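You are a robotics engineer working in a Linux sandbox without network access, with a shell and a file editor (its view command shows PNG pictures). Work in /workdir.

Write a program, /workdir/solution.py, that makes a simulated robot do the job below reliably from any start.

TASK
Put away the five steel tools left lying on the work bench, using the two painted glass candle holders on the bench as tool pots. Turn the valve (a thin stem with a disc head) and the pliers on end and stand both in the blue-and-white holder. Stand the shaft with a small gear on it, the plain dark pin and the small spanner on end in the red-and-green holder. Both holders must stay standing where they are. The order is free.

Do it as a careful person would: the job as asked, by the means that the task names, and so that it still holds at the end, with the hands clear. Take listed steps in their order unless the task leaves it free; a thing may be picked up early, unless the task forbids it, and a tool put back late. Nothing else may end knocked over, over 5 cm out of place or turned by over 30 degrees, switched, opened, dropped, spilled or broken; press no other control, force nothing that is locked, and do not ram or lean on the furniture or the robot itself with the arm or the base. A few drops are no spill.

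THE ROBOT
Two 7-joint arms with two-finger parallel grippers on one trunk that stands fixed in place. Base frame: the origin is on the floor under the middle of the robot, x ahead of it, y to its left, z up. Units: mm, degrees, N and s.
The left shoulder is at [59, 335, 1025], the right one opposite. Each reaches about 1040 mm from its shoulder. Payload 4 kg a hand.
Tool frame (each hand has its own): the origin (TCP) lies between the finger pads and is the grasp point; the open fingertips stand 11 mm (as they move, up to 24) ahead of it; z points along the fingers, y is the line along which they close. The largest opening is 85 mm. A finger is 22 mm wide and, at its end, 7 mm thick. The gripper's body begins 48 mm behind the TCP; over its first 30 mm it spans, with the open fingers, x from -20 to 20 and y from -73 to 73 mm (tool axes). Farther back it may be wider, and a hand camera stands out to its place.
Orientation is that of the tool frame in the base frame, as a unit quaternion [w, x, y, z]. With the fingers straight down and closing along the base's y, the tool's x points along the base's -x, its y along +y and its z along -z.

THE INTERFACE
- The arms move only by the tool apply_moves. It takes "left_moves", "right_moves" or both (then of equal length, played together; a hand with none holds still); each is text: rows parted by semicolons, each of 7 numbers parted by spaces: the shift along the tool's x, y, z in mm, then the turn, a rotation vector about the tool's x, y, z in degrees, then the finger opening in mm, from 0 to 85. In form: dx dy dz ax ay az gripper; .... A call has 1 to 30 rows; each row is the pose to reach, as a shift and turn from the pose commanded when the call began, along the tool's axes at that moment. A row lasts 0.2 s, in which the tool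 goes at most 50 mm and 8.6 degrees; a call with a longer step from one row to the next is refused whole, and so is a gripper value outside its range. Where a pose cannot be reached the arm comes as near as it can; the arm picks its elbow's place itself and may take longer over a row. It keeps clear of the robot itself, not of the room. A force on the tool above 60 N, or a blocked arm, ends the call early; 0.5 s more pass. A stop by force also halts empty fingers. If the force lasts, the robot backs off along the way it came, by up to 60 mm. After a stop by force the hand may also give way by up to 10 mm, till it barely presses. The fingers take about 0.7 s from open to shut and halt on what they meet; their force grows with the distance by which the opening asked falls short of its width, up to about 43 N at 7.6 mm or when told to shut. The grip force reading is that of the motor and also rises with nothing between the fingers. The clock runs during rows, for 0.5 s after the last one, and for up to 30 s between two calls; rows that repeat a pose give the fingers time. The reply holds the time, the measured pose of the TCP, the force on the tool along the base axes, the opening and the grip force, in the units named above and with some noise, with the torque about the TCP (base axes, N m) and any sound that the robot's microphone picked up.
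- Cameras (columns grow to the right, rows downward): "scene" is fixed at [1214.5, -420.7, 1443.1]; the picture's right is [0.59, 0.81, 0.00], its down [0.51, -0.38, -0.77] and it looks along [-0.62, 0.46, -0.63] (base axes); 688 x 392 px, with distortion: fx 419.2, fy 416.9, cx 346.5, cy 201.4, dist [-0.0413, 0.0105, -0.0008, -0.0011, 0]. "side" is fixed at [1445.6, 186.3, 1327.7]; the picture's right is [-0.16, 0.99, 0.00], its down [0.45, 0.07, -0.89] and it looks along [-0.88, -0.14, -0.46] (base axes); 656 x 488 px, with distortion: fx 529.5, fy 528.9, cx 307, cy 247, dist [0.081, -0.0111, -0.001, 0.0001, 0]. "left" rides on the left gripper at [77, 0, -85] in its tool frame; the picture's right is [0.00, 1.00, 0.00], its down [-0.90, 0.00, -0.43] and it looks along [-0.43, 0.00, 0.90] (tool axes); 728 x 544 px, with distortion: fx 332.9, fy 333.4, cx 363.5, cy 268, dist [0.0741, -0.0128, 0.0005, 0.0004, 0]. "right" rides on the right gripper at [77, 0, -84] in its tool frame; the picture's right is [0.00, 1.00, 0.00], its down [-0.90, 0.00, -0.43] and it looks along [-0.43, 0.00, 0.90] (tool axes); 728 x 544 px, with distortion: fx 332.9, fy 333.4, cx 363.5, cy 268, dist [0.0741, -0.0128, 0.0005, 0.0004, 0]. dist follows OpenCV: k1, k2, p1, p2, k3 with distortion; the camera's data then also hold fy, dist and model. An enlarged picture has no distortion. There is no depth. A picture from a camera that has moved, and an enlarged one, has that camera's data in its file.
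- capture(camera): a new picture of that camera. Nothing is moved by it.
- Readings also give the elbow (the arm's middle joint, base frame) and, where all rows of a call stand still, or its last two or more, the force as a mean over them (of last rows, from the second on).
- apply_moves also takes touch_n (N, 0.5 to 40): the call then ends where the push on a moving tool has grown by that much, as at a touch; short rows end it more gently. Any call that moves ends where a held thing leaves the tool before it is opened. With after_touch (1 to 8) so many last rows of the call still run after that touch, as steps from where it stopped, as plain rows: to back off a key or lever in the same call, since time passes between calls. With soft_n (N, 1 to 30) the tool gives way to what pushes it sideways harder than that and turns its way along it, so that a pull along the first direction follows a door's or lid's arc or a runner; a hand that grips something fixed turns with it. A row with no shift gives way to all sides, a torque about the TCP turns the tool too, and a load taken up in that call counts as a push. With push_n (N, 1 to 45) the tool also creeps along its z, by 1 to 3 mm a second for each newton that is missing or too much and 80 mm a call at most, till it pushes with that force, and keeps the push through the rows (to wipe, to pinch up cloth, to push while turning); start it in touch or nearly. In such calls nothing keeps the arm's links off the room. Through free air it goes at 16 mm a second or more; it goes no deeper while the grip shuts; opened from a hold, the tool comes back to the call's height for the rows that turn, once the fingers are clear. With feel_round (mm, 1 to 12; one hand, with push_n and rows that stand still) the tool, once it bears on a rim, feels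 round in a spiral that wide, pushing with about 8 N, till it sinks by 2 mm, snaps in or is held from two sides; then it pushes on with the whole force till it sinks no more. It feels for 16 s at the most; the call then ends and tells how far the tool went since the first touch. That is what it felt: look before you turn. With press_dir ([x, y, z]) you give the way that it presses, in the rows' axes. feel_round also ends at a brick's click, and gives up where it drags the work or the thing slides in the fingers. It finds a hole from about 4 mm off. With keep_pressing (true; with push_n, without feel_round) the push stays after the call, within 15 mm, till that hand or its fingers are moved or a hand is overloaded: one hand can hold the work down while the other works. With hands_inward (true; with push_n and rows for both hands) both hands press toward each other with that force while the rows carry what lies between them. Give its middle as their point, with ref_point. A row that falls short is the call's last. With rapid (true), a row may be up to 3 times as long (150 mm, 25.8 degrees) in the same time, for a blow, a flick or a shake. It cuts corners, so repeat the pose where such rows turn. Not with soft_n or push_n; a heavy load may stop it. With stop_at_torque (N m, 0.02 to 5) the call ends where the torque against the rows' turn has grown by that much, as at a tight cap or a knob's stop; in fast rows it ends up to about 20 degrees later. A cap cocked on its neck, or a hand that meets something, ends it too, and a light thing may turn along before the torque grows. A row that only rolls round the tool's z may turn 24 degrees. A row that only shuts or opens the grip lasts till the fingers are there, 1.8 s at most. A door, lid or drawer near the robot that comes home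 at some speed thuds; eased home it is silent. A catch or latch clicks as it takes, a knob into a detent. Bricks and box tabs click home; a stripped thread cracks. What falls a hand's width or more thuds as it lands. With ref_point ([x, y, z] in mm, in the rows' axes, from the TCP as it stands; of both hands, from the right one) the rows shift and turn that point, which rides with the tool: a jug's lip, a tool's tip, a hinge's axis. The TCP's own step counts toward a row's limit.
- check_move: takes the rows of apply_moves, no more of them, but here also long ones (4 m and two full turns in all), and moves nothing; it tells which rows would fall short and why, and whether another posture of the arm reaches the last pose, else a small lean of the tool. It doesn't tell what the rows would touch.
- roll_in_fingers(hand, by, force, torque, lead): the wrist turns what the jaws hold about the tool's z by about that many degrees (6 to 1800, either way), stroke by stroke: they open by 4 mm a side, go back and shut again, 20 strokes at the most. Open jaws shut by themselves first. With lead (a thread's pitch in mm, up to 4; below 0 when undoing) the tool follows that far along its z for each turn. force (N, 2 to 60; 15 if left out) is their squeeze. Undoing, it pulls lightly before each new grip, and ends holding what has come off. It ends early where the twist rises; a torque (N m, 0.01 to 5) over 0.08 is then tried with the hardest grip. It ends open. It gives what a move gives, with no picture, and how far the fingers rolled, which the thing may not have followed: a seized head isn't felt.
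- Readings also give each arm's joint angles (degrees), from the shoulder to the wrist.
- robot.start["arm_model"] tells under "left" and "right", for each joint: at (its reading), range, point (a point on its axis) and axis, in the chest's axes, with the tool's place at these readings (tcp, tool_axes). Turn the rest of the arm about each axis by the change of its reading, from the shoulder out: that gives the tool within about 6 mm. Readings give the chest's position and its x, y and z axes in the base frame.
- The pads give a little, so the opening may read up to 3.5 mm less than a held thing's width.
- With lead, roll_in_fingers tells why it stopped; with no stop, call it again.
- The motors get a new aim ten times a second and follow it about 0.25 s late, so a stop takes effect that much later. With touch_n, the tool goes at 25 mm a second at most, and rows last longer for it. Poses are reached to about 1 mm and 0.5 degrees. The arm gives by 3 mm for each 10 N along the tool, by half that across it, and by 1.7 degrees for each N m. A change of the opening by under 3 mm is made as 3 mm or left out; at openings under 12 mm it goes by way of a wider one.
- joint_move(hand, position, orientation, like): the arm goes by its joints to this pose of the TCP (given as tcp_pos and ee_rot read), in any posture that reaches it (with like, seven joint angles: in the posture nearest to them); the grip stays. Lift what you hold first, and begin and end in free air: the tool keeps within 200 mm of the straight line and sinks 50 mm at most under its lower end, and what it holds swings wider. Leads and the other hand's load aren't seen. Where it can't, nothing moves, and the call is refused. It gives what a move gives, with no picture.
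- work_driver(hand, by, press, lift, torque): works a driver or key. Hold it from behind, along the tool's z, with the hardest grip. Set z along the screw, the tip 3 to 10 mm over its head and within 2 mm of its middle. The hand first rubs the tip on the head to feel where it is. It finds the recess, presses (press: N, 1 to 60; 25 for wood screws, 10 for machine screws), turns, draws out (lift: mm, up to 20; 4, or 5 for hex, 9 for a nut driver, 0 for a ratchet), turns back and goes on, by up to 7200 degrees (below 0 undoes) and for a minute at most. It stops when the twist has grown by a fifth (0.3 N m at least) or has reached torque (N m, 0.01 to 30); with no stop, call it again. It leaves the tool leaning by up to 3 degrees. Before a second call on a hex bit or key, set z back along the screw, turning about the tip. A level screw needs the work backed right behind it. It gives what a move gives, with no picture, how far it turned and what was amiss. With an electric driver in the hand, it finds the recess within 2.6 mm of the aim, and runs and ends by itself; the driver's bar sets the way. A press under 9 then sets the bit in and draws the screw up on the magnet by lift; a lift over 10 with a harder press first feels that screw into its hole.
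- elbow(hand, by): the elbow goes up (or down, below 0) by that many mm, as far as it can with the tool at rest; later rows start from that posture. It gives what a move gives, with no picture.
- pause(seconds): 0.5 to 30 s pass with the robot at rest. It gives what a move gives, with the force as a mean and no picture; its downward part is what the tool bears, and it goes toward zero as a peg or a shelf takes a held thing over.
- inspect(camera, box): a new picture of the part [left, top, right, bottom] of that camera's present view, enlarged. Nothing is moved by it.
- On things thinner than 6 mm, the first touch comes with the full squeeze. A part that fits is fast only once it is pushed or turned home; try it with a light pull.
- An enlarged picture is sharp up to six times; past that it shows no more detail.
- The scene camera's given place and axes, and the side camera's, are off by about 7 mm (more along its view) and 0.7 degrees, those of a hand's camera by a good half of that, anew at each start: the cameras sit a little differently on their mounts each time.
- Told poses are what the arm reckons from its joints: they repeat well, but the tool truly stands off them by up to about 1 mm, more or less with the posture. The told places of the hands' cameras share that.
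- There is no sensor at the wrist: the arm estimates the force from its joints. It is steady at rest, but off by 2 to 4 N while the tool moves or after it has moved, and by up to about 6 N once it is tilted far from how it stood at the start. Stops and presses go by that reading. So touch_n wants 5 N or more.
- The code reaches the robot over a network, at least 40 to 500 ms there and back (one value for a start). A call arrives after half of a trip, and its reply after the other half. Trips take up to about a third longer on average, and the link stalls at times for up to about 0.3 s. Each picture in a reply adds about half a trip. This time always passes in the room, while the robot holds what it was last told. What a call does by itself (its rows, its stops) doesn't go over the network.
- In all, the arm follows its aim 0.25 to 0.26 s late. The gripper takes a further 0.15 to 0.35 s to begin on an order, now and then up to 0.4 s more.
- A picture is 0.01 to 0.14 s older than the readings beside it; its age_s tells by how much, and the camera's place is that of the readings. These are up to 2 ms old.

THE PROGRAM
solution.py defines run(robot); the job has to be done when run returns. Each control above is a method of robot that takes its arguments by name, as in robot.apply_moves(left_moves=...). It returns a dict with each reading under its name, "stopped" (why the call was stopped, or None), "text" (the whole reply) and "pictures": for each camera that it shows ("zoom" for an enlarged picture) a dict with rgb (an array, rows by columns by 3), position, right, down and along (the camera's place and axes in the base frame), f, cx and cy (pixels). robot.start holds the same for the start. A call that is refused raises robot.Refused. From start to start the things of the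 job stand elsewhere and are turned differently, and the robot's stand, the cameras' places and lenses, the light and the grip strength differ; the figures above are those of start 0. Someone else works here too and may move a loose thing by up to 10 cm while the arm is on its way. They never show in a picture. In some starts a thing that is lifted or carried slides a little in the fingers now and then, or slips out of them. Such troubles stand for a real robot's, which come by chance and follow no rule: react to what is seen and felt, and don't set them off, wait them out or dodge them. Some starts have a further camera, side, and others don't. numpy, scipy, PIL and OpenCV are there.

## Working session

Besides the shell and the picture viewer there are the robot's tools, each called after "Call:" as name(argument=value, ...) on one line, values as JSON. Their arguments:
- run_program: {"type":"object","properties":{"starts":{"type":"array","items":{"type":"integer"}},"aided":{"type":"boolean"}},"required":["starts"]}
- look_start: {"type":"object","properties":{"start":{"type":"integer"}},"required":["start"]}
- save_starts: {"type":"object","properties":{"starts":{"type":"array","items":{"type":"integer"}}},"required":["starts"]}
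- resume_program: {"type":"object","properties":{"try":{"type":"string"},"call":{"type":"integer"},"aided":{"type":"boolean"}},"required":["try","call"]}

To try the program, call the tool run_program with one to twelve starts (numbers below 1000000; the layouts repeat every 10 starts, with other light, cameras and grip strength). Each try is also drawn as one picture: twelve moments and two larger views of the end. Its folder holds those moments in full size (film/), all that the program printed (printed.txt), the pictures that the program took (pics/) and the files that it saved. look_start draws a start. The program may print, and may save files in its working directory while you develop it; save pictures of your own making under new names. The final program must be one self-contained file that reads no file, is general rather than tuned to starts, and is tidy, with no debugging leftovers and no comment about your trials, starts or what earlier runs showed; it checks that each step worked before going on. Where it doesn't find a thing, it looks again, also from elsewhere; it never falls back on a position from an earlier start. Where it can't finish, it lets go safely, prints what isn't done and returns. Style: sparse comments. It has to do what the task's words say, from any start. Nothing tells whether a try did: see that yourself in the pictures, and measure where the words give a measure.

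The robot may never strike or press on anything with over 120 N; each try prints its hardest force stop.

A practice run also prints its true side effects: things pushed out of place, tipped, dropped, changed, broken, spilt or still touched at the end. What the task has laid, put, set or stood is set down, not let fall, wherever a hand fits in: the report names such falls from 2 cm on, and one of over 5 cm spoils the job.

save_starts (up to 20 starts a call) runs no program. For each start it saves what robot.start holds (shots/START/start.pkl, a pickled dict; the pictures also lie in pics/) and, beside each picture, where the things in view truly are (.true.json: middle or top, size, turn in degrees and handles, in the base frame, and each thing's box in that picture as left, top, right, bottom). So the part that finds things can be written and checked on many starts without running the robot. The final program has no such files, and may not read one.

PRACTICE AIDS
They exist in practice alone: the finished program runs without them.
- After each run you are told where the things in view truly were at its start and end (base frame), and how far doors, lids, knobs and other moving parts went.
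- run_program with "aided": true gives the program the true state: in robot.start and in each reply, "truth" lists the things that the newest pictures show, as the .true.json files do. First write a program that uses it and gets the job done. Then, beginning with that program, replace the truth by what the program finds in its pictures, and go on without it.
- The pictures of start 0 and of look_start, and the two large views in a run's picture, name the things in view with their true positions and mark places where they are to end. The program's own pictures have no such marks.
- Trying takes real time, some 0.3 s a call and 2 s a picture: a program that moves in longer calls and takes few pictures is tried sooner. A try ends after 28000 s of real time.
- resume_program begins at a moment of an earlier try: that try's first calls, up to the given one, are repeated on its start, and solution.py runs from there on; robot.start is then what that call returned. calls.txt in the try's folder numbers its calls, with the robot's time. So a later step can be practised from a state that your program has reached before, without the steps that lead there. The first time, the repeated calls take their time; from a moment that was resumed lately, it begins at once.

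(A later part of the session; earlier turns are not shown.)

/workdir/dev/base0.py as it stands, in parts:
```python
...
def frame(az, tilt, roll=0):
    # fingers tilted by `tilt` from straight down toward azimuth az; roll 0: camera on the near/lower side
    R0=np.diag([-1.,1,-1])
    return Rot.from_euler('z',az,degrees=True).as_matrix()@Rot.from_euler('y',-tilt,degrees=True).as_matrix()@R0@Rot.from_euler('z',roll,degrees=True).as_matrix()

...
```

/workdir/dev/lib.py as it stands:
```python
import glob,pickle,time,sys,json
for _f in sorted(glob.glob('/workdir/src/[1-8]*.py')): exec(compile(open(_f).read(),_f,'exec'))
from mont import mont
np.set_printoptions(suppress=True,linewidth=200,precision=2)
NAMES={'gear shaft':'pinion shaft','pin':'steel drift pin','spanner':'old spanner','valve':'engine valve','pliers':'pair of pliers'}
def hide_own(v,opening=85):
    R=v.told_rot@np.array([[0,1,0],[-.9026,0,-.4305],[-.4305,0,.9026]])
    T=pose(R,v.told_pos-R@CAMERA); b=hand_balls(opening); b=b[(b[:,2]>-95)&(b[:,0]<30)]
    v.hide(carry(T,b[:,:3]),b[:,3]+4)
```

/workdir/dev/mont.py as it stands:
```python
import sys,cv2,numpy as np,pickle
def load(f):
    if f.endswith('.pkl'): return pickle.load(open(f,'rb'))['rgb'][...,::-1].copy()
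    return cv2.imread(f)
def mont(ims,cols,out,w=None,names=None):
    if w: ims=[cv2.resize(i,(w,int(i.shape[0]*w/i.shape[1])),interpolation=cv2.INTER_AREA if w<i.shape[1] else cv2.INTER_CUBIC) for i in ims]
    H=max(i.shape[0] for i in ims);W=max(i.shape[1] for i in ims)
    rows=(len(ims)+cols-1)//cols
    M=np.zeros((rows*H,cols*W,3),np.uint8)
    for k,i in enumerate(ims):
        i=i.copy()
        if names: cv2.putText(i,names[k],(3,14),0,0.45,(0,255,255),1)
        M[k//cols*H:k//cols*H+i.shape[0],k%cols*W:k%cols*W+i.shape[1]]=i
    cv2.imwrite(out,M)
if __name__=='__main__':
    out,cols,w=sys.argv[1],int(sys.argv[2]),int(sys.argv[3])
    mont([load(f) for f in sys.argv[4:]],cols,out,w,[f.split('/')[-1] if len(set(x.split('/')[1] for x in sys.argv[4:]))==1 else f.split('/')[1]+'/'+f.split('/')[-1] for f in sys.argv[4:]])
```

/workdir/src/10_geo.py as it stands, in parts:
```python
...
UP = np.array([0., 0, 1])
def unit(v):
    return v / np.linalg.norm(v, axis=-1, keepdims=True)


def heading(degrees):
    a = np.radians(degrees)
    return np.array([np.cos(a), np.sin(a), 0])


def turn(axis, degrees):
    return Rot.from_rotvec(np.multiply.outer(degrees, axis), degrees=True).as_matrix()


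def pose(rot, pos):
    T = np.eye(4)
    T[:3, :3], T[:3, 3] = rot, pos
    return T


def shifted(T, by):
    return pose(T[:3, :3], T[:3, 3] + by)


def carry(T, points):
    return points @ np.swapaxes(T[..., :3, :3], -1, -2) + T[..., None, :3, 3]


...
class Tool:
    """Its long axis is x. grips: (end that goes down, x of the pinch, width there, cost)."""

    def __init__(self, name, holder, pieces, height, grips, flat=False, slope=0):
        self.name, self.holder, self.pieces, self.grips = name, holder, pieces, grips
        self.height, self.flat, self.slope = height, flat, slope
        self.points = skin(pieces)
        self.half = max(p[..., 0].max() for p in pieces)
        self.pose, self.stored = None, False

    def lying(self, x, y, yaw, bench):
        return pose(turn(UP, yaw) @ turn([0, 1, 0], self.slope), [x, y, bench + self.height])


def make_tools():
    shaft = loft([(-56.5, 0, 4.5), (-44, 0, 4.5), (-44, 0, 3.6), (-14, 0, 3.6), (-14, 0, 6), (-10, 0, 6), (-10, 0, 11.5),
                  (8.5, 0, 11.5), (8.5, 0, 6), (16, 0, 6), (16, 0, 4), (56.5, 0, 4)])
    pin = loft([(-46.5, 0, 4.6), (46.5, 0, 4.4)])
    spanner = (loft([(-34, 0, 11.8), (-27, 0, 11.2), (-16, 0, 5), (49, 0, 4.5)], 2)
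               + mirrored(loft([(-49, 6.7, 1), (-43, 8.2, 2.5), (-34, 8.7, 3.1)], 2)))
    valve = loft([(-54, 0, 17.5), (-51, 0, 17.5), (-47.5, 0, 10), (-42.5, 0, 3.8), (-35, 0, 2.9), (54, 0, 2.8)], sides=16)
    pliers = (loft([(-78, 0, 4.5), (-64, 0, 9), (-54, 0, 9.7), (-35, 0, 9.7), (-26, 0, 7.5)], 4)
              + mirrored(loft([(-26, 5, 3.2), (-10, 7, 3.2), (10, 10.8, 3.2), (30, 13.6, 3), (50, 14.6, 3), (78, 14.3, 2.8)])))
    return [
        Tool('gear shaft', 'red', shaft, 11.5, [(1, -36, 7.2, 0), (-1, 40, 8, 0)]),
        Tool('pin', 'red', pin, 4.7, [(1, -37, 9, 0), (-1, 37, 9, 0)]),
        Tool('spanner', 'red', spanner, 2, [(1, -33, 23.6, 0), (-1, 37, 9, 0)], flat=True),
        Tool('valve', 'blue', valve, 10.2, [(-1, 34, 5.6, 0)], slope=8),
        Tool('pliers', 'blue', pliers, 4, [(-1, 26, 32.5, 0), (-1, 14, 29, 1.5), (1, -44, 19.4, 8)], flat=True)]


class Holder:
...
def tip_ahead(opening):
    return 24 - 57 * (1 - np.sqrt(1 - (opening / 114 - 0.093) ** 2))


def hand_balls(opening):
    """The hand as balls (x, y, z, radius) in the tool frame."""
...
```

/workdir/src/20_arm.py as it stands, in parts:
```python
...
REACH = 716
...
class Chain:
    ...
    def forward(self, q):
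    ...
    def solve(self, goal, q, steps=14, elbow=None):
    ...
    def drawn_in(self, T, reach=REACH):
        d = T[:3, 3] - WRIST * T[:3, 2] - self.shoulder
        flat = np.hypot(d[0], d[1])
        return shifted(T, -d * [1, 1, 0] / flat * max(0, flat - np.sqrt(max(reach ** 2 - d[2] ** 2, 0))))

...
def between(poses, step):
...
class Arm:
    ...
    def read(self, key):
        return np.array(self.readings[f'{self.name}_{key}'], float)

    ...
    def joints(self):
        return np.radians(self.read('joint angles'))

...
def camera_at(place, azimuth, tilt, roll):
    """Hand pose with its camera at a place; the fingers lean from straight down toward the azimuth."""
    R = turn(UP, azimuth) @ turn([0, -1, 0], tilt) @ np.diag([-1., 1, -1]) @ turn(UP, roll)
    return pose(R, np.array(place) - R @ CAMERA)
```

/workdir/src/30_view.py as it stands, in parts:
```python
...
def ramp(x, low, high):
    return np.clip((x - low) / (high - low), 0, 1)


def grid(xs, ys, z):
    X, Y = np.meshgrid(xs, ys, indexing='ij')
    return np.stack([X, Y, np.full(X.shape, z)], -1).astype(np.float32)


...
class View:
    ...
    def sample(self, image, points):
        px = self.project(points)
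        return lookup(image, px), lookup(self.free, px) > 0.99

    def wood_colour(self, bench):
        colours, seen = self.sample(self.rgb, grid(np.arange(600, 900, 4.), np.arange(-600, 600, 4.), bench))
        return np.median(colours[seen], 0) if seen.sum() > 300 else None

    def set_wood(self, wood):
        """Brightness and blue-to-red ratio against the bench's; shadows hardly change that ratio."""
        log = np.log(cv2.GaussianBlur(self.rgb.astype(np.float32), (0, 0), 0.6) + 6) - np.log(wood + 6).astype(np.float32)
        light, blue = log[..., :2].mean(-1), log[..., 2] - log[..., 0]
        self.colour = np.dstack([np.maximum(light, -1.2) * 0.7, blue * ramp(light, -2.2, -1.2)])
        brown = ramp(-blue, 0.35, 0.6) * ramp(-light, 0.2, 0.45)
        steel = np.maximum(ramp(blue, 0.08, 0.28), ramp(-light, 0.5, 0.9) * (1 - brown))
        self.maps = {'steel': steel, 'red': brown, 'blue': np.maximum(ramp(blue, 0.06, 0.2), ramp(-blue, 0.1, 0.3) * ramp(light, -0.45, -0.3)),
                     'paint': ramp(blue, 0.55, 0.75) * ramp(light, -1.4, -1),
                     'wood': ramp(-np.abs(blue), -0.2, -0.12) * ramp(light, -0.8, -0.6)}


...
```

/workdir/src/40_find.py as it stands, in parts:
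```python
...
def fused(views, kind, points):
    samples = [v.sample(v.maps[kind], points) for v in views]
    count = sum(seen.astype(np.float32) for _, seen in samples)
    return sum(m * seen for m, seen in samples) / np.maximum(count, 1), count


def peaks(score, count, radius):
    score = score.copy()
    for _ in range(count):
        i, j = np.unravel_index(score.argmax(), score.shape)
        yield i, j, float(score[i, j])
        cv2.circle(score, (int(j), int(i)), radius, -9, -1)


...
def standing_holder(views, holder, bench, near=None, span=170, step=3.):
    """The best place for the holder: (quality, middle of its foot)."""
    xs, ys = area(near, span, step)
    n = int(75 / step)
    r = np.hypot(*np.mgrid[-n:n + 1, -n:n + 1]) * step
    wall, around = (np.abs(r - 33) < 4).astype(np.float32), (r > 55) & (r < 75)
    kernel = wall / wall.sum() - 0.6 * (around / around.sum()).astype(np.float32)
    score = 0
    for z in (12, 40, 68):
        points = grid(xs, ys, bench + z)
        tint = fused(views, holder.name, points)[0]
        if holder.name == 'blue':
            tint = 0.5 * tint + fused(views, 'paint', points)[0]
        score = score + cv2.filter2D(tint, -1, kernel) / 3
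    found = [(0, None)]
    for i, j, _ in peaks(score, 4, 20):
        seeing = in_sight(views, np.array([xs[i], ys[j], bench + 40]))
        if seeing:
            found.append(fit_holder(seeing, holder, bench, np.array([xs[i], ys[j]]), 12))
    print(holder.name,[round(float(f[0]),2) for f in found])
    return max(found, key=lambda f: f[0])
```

View /workdir/v/a.png

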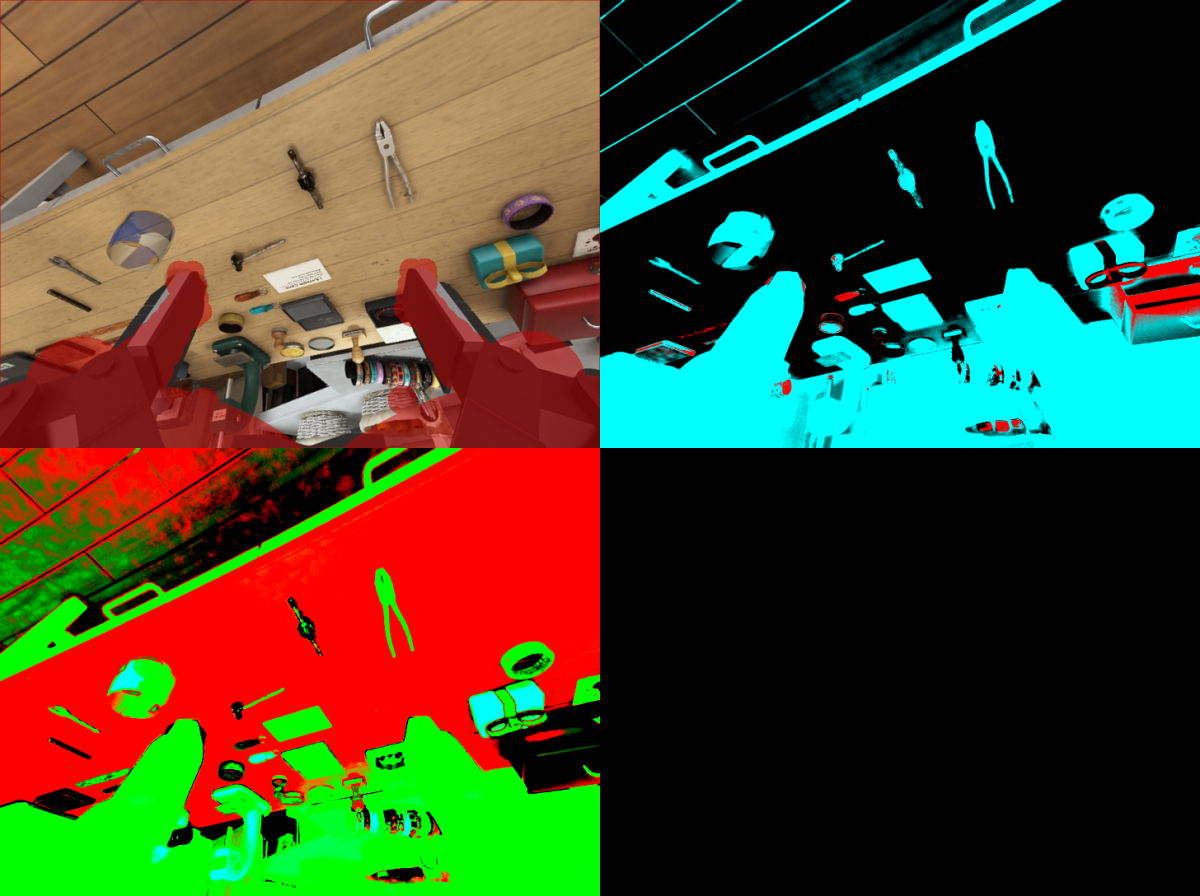

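```bash
cd /workdir; cat > src/50_plan.py <<'E'
import itertools
from types import SimpleNamespace

import numpy as np
from scipy.spatial import cKDTree

SLOTS = {'red': (-65, 15, 95), 'blue': (-25,)}


def bearing(v):
    return np.degrees(np.arctan2(v[1], v[0]))


def apart(a, b):
    return np.abs((np.subtract(a, b) + 180) % 360 - 180)


def rise_of(T):
    """The direction along a standing tool from its foot to its top."""
    return T[:3, 0] * np.sign(T[2, 0])


def pinch_point(lean, side, width, height):
    """Middle of the pad's level section at a height over its lowest corner, in the tool frame."""
    s, c = np.sin(np.radians(abs(lean))), np.cos(np.radians(lean))
    run = min(22, height / max(s, 1e-6))
    return np.array([side * (1 if lean >= 0 else -1) * (run / 2 - 11), 0, tip_ahead(width) - (height - run * s / 2) / c])


def grasp_of(tool, choice, bench):
    """Hand pose for the grasp, and the tool's pose in the hand once the pads have squared it."""
    end, x, width, lean, side, yaw, roll = choice
    toward_foot = unit(end * tool.pose[:3, 0] * [1, 1, 0])
    s, c = np.sin(np.radians(lean)), np.cos(np.radians(lean))
    z, across = s * toward_foot - c * UP, side * (c * toward_foot + s * UP)
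    square = np.column_stack([across, np.cross(z, across), z])
    point = tool.pose[:3, 3] + x * tool.pose[:3, 0]
    opening = width + 16 + abs(yaw) / 3
    pinch = pinch_point(lean, side, width, max(1, point[2] - bench - 0.7 - (opening / 2 + 7) * abs(np.sin(np.radians(roll)))))
    R = turn(UP, yaw) @ turn(toward_foot, roll) @ square
    G = pose(R, point - R @ pinch)
    return SimpleNamespace(choice=choice, end=end, width=width, opening=opening, pose=G, pinch=pinch,
                           held=np.linalg.inv(pose(square, point - square @ pinch)) @ tool.pose)


class Scene:
    """What stands in the way, as it is known now."""

    def __init__(self, bench, holders, tools):
        self.bench, self.holders, self.tools = bench, [h for h in holders if h.centre is not None], [t for t in tools if t.pose is not None]
        self.tree = cKDTree(np.vstack([carry(t.pose, t.points) for t in self.tools] + [np.zeros((1, 3))]))

    def to_holders(self, points):
        return np.min([h.distance(points) for h in self.holders] + [np.full(points.shape[:-1], 99.)], 0)

    def to_tools(self, points):
        return np.minimum(self.tree.query(points, distance_upper_bound=120)[0], 120)

    def room(self, centres, radii):
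        return np.minimum(self.to_holders(centres), self.to_tools(centres)) - radii

    def hand_room(self, poses, opening):
        """Least clearance of the hand; its fingers may come down to the bench."""
        balls = hand_balls(opening)
        centres = carry(poses, balls[:, :3])
        body = balls[:, 3] > 10
        return min(self.room(centres, balls[:, 3]).min(), (centres[..., body, 2] - balls[body, 3]).min() - self.bench - 3)


def tight(room, wanted):
    return max(0, wanted - room) ** 2 / wanted


def grasps(arm, tool, scene, grips):
    """Grasps that the arm can reach, cheapest first."""
    out = []
    skews = [(0, 0)] + [(s * yaw, 0) for yaw in (7, 14) for s in (1, -1)]
    if not tool.flat:
        skews += [(s * yaw, k * 6) for yaw in (14, 20) for s in (1, -1) for k in (1, -1)]
    for (end, x, width, cost), lean, side, (yaw, roll) in itertools.product(grips, (45, 35, 25, 15, 7, 0, -7), (1, -1), skews):
        g = grasp_of(tool, (end, x, width, lean, side, yaw, roll), scene.bench)
        if arm.chain.stretch(g.pose) < REACH:
            g.arm = arm
            g.cost = cost + abs(lean - tool.best_lean) / 12 + 1.5 * (side < 0) + abs(yaw) / 4 + abs(roll) / 2
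            g.cost += max(0, arm.chain.stretch(g.pose) - 690) / 30
            out.append(g)
    return sorted(out, key=lambda g: g.cost)


def approach(g, scene):
    """Adds the way to a grasp and its cost; false if there is none."""
    chain = g.arm.chain
    g.near = shifted(g.pose, 12 * UP)
    g.look = chain.drawn_in(shifted(g.pose, 60 * UP - 55 * g.pose[:3, 2]))
    g.lifted = chain.drawn_in(shifted(g.pose, 60 * UP))
    room = min(scene.hand_room(between([g.look, g.near, g.pose, g.lifted], 10), g.opening), scene.hand_room(g.look, 85) - 3)
    if room < 1.5:
        return False
    g.postures = chain.postures([g.look, g.near, g.pose, g.lifted], g.arm.joints)
    if not g.postures:
        return False
    g.cost += tight(room, 7)
    return True


def stances(tool, holder, g):
    """Poses of the tool in a holder at the origin, leaning toward +x, with the hand's heading twisted from that."""
    held_z = g.held[2, :3] * [0, 1, 1]
    own = np.column_stack([[-g.end, 0, 0], unit(held_z), np.cross([-g.end, 0, 0], unit(held_z))])
    for offset, twist in itertools.product(tool.offsets, (0, 15, -15, 30, -30, 45, -45, 60, -60)):
        best = None
        for lean in (0,) if tool.stands else range(4, 27):
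            up = turn([0, 1, 0], lean) @ UP
            out = unit(heading(twist) - up * (heading(twist) @ up))
            R = np.column_stack([up, out, np.cross(up, out)]) @ own.T
            T = pose(R, [offset, 0, holder.FLOOR] + up * tool.half)
            T[2, 3] += holder.FLOOR - carry(T, tool.points)[:, 2].min()
            if holder.distance(carry(T, tool.points) + holder.centre).min() < 1.5:
                break
            best = T, lean
        if best:
            yield best[0], abs(twist) / (20 if tool.flat else 30) + abs(best[1] - 14) / 6 * (not tool.stands)


def placement(tool, holder, g, scene, near, shunned=(), limit=np.inf):
    """The best way to stand the held tool in the holder, or None."""
    chain, from_tool = g.arm.chain, np.linalg.inv(g.held)
    inside = [t for t in scene.tools if t.stored and t.holder == holder.name]
    taken = [bearing(rise_of(t.pose)) for t in inside if not t.stands]
    slots = [s for s in SLOTS[holder.name] if all(apart(s, a) > 40 for a in taken)] or SLOTS[holder.name]
    options = []
    for local, cost in stances(tool, holder, g):
        for direction in range(-180, 180, 10):
            T = pose(turn(UP, direction), holder.centre) @ local
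            P = T @ from_tool
            stretch = chain.stretch(shifted(P, (holder.HEIGHT + 8) * UP))
            if stretch < REACH and P[2, 2] < 0.05:
                foot = T[:3, 3] - rise_of(T) * tool.half
                again = sum(4 * max(0, 1 - np.linalg.norm(foot - f) / 12) for f in shunned)
                options.append((cost + apart(slots, direction).min() / 20 + again + max(0, stretch - 690) / 30, direction, T, P, foot))
    release = max(g.width + 12, 16)
    rated = []
    for cost, direction, T, P, foot in sorted(options, key=lambda o: o[0])[:260]:
        if cost > min([limit] + [r[0] + 1 for r in rated]):
            break
        up, back = rise_of(T), unit(0.5 * UP - P[:3, 2])
        away = shifted(P, 55 * back)
        room = scene.hand_room(between([P, away], 8), release)
        if room < 1:
            continue
        ways = []
        for inward in (0, 6, 12) if not tool.stands else (0, -5):
            aside = -inward * heading(direction)
            way = [shifted(P, aside + (holder.HEIGHT + 8) * UP), shifted(P, aside + 14 * UP), shifted(P, 7 * up)]
            poses = between(way + [P], 6)
            points = carry(poses @ g.held, tool.points)
            entry = points[:len(poses) // 2]
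            squeeze = (tight(min(room, scene.hand_room(poses, g.width)), 7) + 0.6 * tight(scene.to_tools(points).min() - 1, 7)
                       + tight(scene.to_holders(entry).min(), 8) + 3 * tight(scene.to_holders(points).min(), 1))
            ways.append((squeeze, way))
        squeeze, way = min(ways, key=lambda w: w[0])
        rated.append((cost + squeeze, SimpleNamespace(tool_pose=T, pose=P, way=way, away=away, release=release, up=up, foot=foot)))
    top = max([holder.centre[2] + holder.HEIGHT] + [carry(t.pose, t.points)[:, 2].max() for t in inside])
    best = None
    for cost, p in sorted(rated, key=lambda r: r[0])[:5]:
        if best and cost > best.cost:
            break
        outward = unit((holder.centre - chain.shoulder) * [1, 1, 0])
        p.stage = chain.drawn_in(shifted(p.pose, (max(top + 15, holder.centre[2] + 110) - p.foot[2]) * UP - 45 * outward))
        postures = chain.postures([p.stage] + p.way + [p.pose, p.away], near)
        if postures:
            p.cost, p.postures = cost + 0.3 * postures[0][0], postures
            best = p if best is None or p.cost < best.cost else best
    return best


def plan_transfer(arms, tool, holder, scene, others, shunned=()):
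    """The cheapest grasp from which the tool can be stood in its holder."""
    best = None
    for g in sorted((g for arm in arms for g in grasps(arm, tool, scene, tool.grips)), key=lambda g: g.cost):
        if best and g.cost + 1.5 > best.total:
            break
        if not approach(g, scene):
            continue
        cost, g.first, g.last = g.postures[0]
        g.place = placement(tool, holder, g, others, g.last, limit=best.total - g.cost if best else np.inf)
        if g.place:
            g.total = g.cost + 0.3 * cost + g.place.cost + 3 * shunned.count((g.arm.name, g.choice))
            best = g if best is None or g.total < best.total else best
    return best


def arm_gap(centres, radii, other, postures):
    theirs, sizes = other.chain.balls(postures, 85)
    big, mine = sizes > 5.5, radii > 5.5
    theirs, sizes = theirs[:, big].reshape(-1, 3), np.tile(sizes[big], len(postures))
    return (np.linalg.norm(centres[:, mine, None] - theirs, axis=-1) - sizes - radii[mine, None]).min((1, 2)) - 12


def route(arm, other, goal, scene):
    """Postures that lead to the goal with the hand near a straight line, as low as is clear; or None."""
    chain, start = arm.chain, arm.joints
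    held = None if arm.tool is None else carry(arm.held, arm.tool.points[::4])

    def room(q):
        centres, radii = chain.balls(q, arm.width, held)
        things = np.minimum(scene.room(centres, radii), centres[..., 2] - radii - scene.bench).min(1)
        return np.minimum(things, arm_gap(centres, radii, other, other.joints[None]))

    ends = chain.forward(np.array([start, goal]))[0][:, :3, 3]
    at_ends = room(np.array([start, goal]))
    random = np.random.default_rng(1)
    for k, rise in enumerate([0, 30, 60, 100, 150, 200] + [120] * 40):
        n = max(int(np.abs(goal - start).max() / 0.75) + 1, int(np.linalg.norm(ends[1] - ends[0]) / 260) + 1, 3 if rise else 1)
        t = np.arange(n + 1)[:, None] / n
        way = start + t * (goal - start)
        if n > 1:
            detour = rise * UP + (random.normal(size=3) * [70, 70, 40] - [60, 0, 0]) * (k > 5)
            T = chain.forward(way)[0]
            T[:, :3, 3] = ends[0] + t * (ends[1] - ends[0]) + detour * np.minimum(1, 3.5 * np.minimum(t, 1 - t))
            q, ok = chain.solve(np.array([chain.drawn_in(x) for x in T]), way)
            ok[[0, -1]] = False
            ok &= np.abs(q - way).max(1) < 0.9
            way[ok] = q[ok]
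        dense = np.vstack([np.linspace(a, b, 14) for a, b in zip(way, way[1:])])
        tcp = chain.forward(dense)[0][:, :3, 3]
        wanted = np.min([np.full(len(dense), 30.)] + [r - 3 + 0.15 * np.linalg.norm(tcp - e, axis=1) for r, e in zip(at_ends, ends)], 0)
        if (room(dense) > wanted).all() and tcp[:, 0].max() < max(ends[:, 0].max(), 780) + 50:
            return way[1:]
    return None


def lookouts(arm, target, across):
    """Hand poses from which the camera sees the target against the bench, looking along +-across; cheapest first."""
    out = []
    for azimuth, distance, pitch, roll in itertools.product(range(-180, 180, 15), (380, 460), (38, 50), (0, 180)):
        place = target - distance * (np.cos(np.radians(pitch)) * heading(azimuth) - np.sin(np.radians(pitch)) * UP)
        T = camera_at(place, azimuth, 90 - pitch + (17 if roll else -17), roll)
        if 380 < arm.chain.stretch(T) < 700 and place[0] < 860:
            out.append((8 * (1 - abs(unit(target - place) @ across)) + distance / 150, T))
    return sorted(out, key=lambda o: o[0])
E
python3 - <<'E'
s=open('/workdir/src/10_geo.py').read()
s=s.replace("""    def __init__(self, name, holder, pieces, height, grips, flat=False, slope=0):
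        self.name, self.holder, self.pieces, self.grips = name, holder, pieces, grips
        self.height, self.flat, self.slope = height, flat, slope
""","""    def __init__(self, name, holder, pieces, height, grips, offsets, flat=False, slope=0, stands=False, best_lean=35):
        self.name, self.holder, self.pieces, self.grips, self.offsets = name, holder, pieces, grips, offsets
        self.height, self.flat, self.slope, self.stands, self.best_lean = height, flat, slope, stands, best_lean
""")
s=s.replace("(-1, 40, 8, 0)])","(-1, 40, 8, 0)], (4, 9))").replace("(-1, 37, 9, 0)]),\n        Tool('spanner'","(-1, 37, 9, 0)], (5, 10, 15)),\n        Tool('spanner'")
s=s.replace("(-1, 37, 9, 0)], flat=True)","(-1, 37, 9, 0)], (5, 10, 15), flat=True)").replace("5.6, 0)], slope=8)","5.6, 0)], (-8,), slope=8, stands=True)").replace("19.4, 8)], flat=True)","19.4, 8)], (12, 16), flat=True, best_lean=15)")
open('/workdir/src/10_geo.py','w').write(s)
s=open('/workdir/src/40_find.py').read()
s=s.replace("""    print(holder.name,[round(float(f[0]),2) for f in found])
""","")
s=s.replace("    score = 0\n","    score = 9\n").replace("score = score + cv2.filter2D(tint, -1, kernel) / 3","score = np.minimum(score, cv2.filter2D(tint, -1, kernel))").replace("tint = 0.5 * tint + fused(views, 'paint', points)[0]","tint = tint * (1 - fused(views, 'red', points)[0])").replace("peaks(score, 4, 20)","peaks(score, 6, 14)")
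open('/workdir/src/40_find.py','w').write(s)
s=open('/workdir/src/30_view.py').read()
s=s.replace("ramp(blue, 0.08, 0.28), ramp(-light, 0.5, 0.9)","ramp(blue, 0.1, 0.32), ramp(-light, 0.55, 1.05)")
s=s.replace("""                     'paint': ramp(blue, 0.55, 0.75) * ramp(light, -1.4, -1),
""","")
s=s.replace("""    def wood_colour(self, bench):
        colours, seen = self.sample(self.rgb, grid(np.arange(600, 900, 4.), np.arange(-600, 600, 4.), bench))
        return np.median(colours[seen], 0) if seen.sum() > 300 else None

    def set_wood(self, wood):
        \"\"\"Brightness and blue-to-red ratio against the bench's; shadows hardly change that ratio.\"\"\"
        log = np.log(cv2.GaussianBlur(self.rgb.astype(np.float32), (0, 0), 0.6) + 6) - np.log(wood + 6).astype(np.float32)
""","""    def bench_colours(self, bench):
        colours, seen = self.sample(self.rgb, grid(np.arange(600, 900, 4.), np.arange(-600, 600, 4.), bench))
        return colours[seen]

    def set_wood(self, wood):
        \"\"\"Brightness and blue-to-red ratio against the bench's; shadows hardly change that ratio.\"\"\"
        log = np.log(cv2.GaussianBlur(self.rgb.astype(np.float32), (0, 0), 0.6) + 6) - np.log(wood + 6).astype(np.float32)
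        like = (np.abs(log[..., 2] - log[..., 0]) < 0.13) & (np.abs(log[..., 1]) < 0.6)
        if like.mean() > 0.05:
            log -= np.median(log[like], 0)
""")
open('/workdir/src/30_view.py','w').write(s)
E
cat > dev/sim.py <<'E'
import sys; sys.path.insert(0,'/workdir/dev')
from lib import *
class FakeRobot:
    Refused=Exception
    def __init__(s,n): s.start=pickle.load(open(f'/workdir/shots/{n}/start.pkl','rb'))
def world(n):
    rb=FakeRobot(n); rd=dict(rb.start); arms=[Arm(rb,h,rd) for h in('left','right')]
    for a in arms: rd[a.name+'_joint angles']=[-51,-2,-34,106,-10,53,21]
    th=json.load(open(f'/workdir/shots/{n}/pics/000_scene.true.json'))['things']
    T={t['name']:t for t in th}
    H={'blue':Holder('blue',1),'red':Holder('red',1.05)}
    for t in th:
        if t['name']=='candle holder': H['blue' if t['size'][0]==48 else 'red'].centre=np.array([*t['top'][:2],800.])
    tools=make_tools()
    for t in tools:
        c=T[NAMES[t.name]]['centre']; t.pose=t.lying(c[0],c[1]-(3.5 if t.name=='pliers' else 0),92 if t.name=='valve' else 0,800)
    return rd,arms,H,tools
if __name__=='__main__':
  for n in map(int,sys.argv[1:]):
    rd,arms,H,tools=world(n); print('layout',n)
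    for t in tools:
        t0=time.time()
        sc=Scene(800,H.values(),tools); ot=Scene(800,H.values(),[x for x in tools if x is not t])
        g=plan_transfer(arms,t,H[t.holder],sc,ot)
        if g is None: print('  ',t.name,'NONE'); continue
        p=g.place
        print('  ',t.name,g.arm.name,g.choice,'c %.1f %.1f'%(g.cost,p.cost),'lean %.0f dir %.0f'%(np.degrees(np.arccos(p.up[2])),bearing(p.up)),'hand az %.0f pitch %.0f'%(bearing(p.pose[:3,2]),-np.degrees(np.arcsin(p.pose[2,2]))),(p.foot-H[t.holder].centre).round(),'dq',np.degrees(np.abs(p.postures[0][1]-g.last).max()).round(),'%.1fs'%(time.time()-t0))
        t.pose=p.tool_pose; t.stored=True
E
python3 dev/sim.py 0 1 2 3 7
```

```text
layout 0
   gear shaft left (1, -36, 7.2, 15, 1, 0, 0) c 1.7 9.2 lean 15 dir -40 hand az -40 pitch 30 [ 3. -3.  7.] dq 126.0 13.7s
   pin NONE
   spanner NONE
   valve left (-1, 34, 5.6, 45, 1, 14, 0) c 4.8 0.9 lean 0 dir 0 hand az -20 pitch 37 [-8.  3.  6.] dq 126.0 0.7s
   pliers left (1, -44, 19.4, 15, 1, 0, 0) c 8.0 1.6 lean 11 dir -20 hand az -20 pitch 26 [11. -4.  6.] dq 104.0 3.0s
layout 1
   gear shaft right (1, -36, 7.2, 35, 1, 7, 0) c 2.5 7.6 lean 15 dir 20 hand az 20 pitch 50 [4. 1. 7.] dq 91.0 11.2s
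   pin NONE
   spanner NONE
   valve left (-1, 34, 5.6, 45, 1, 14, 0) c 4.7 0.8 lean 0 dir 0 hand az -20 pitch 37 [-8.  3.  6.] dq 105.0 0.6s
   pliers left (1, -44, 19.4, 15, 1, 0, 0) c 8.0 1.6 lean 11 dir -20 hand az -20 pitch 26 [11. -4.  6.] dq 96.0 2.7s
layout 2
   gear shaft right (1, -36, 7.2, 25, 1, 0, 0) c 1.3 5.9 lean 15 dir 10 hand az 10 pitch 40 [4. 1. 7.] dq 139.0 22.2s
   pin NONE
   spanner NONE
   valve left (-1, 34, 5.6, 45, 1, 0, 0) c 0.8 0.8 lean 0 dir 0 hand az -20 pitch 37 [-8.  3.  6.] dq 121.0 0.7s
   pliers left (1, -44, 19.4, 15, 1, 0, 0) c 8.0 1.6 lean 11 dir -20 hand az -20 pitch 26 [11. -4.  6.] dq 92.0 12.7s
layout 3
   gear shaft left (1, -36, 7.2, 25, 1, 0, 0) c 0.8 7.2 lean 15 dir -30 hand az -30 pitch 40 [ 3. -2.  7.] dq 176.0 13.2s
   pin NONE
   spanner NONE
   valve left (-1, 34, 5.6, 45, 1, 0, 0) c 1.5 0.9 lean 0 dir 0 hand az -20 pitch 37 [-8.  3.  6.] dq 129.0 0.8s
   pliers left (1, -44, 19.4, 15, 1, 0, 0) c 8.0 1.6 lean 11 dir -20 hand az -20 pitch 26 [11. -4.  6.] dq 106.0 8.1s
layout 7
   gear shaft right (1, -36, 7.2, 25, 1, 0, 0) c 0.8 5.6 lean 15 dir -60 hand az -60 pitch 40 [ 2. -3.  7.] dq 145.0 20.0s
   pin NONE
   spanner NONE
   valve left (-1, 34, 5.6, 45, 1, 0, 0) c 0.8 0.8 lean 0 dir 0 hand az -20 pitch 37 [-8.  3.  6.] dq 109.0 0.6s
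   pliers left (1, -44, 19.4, 15, 1, 0, 0) c 8.0 1.6 lean 11 dir -20 hand az -20 pitch 26 [11. -4.  6.] dq 104.0 10.8s
```

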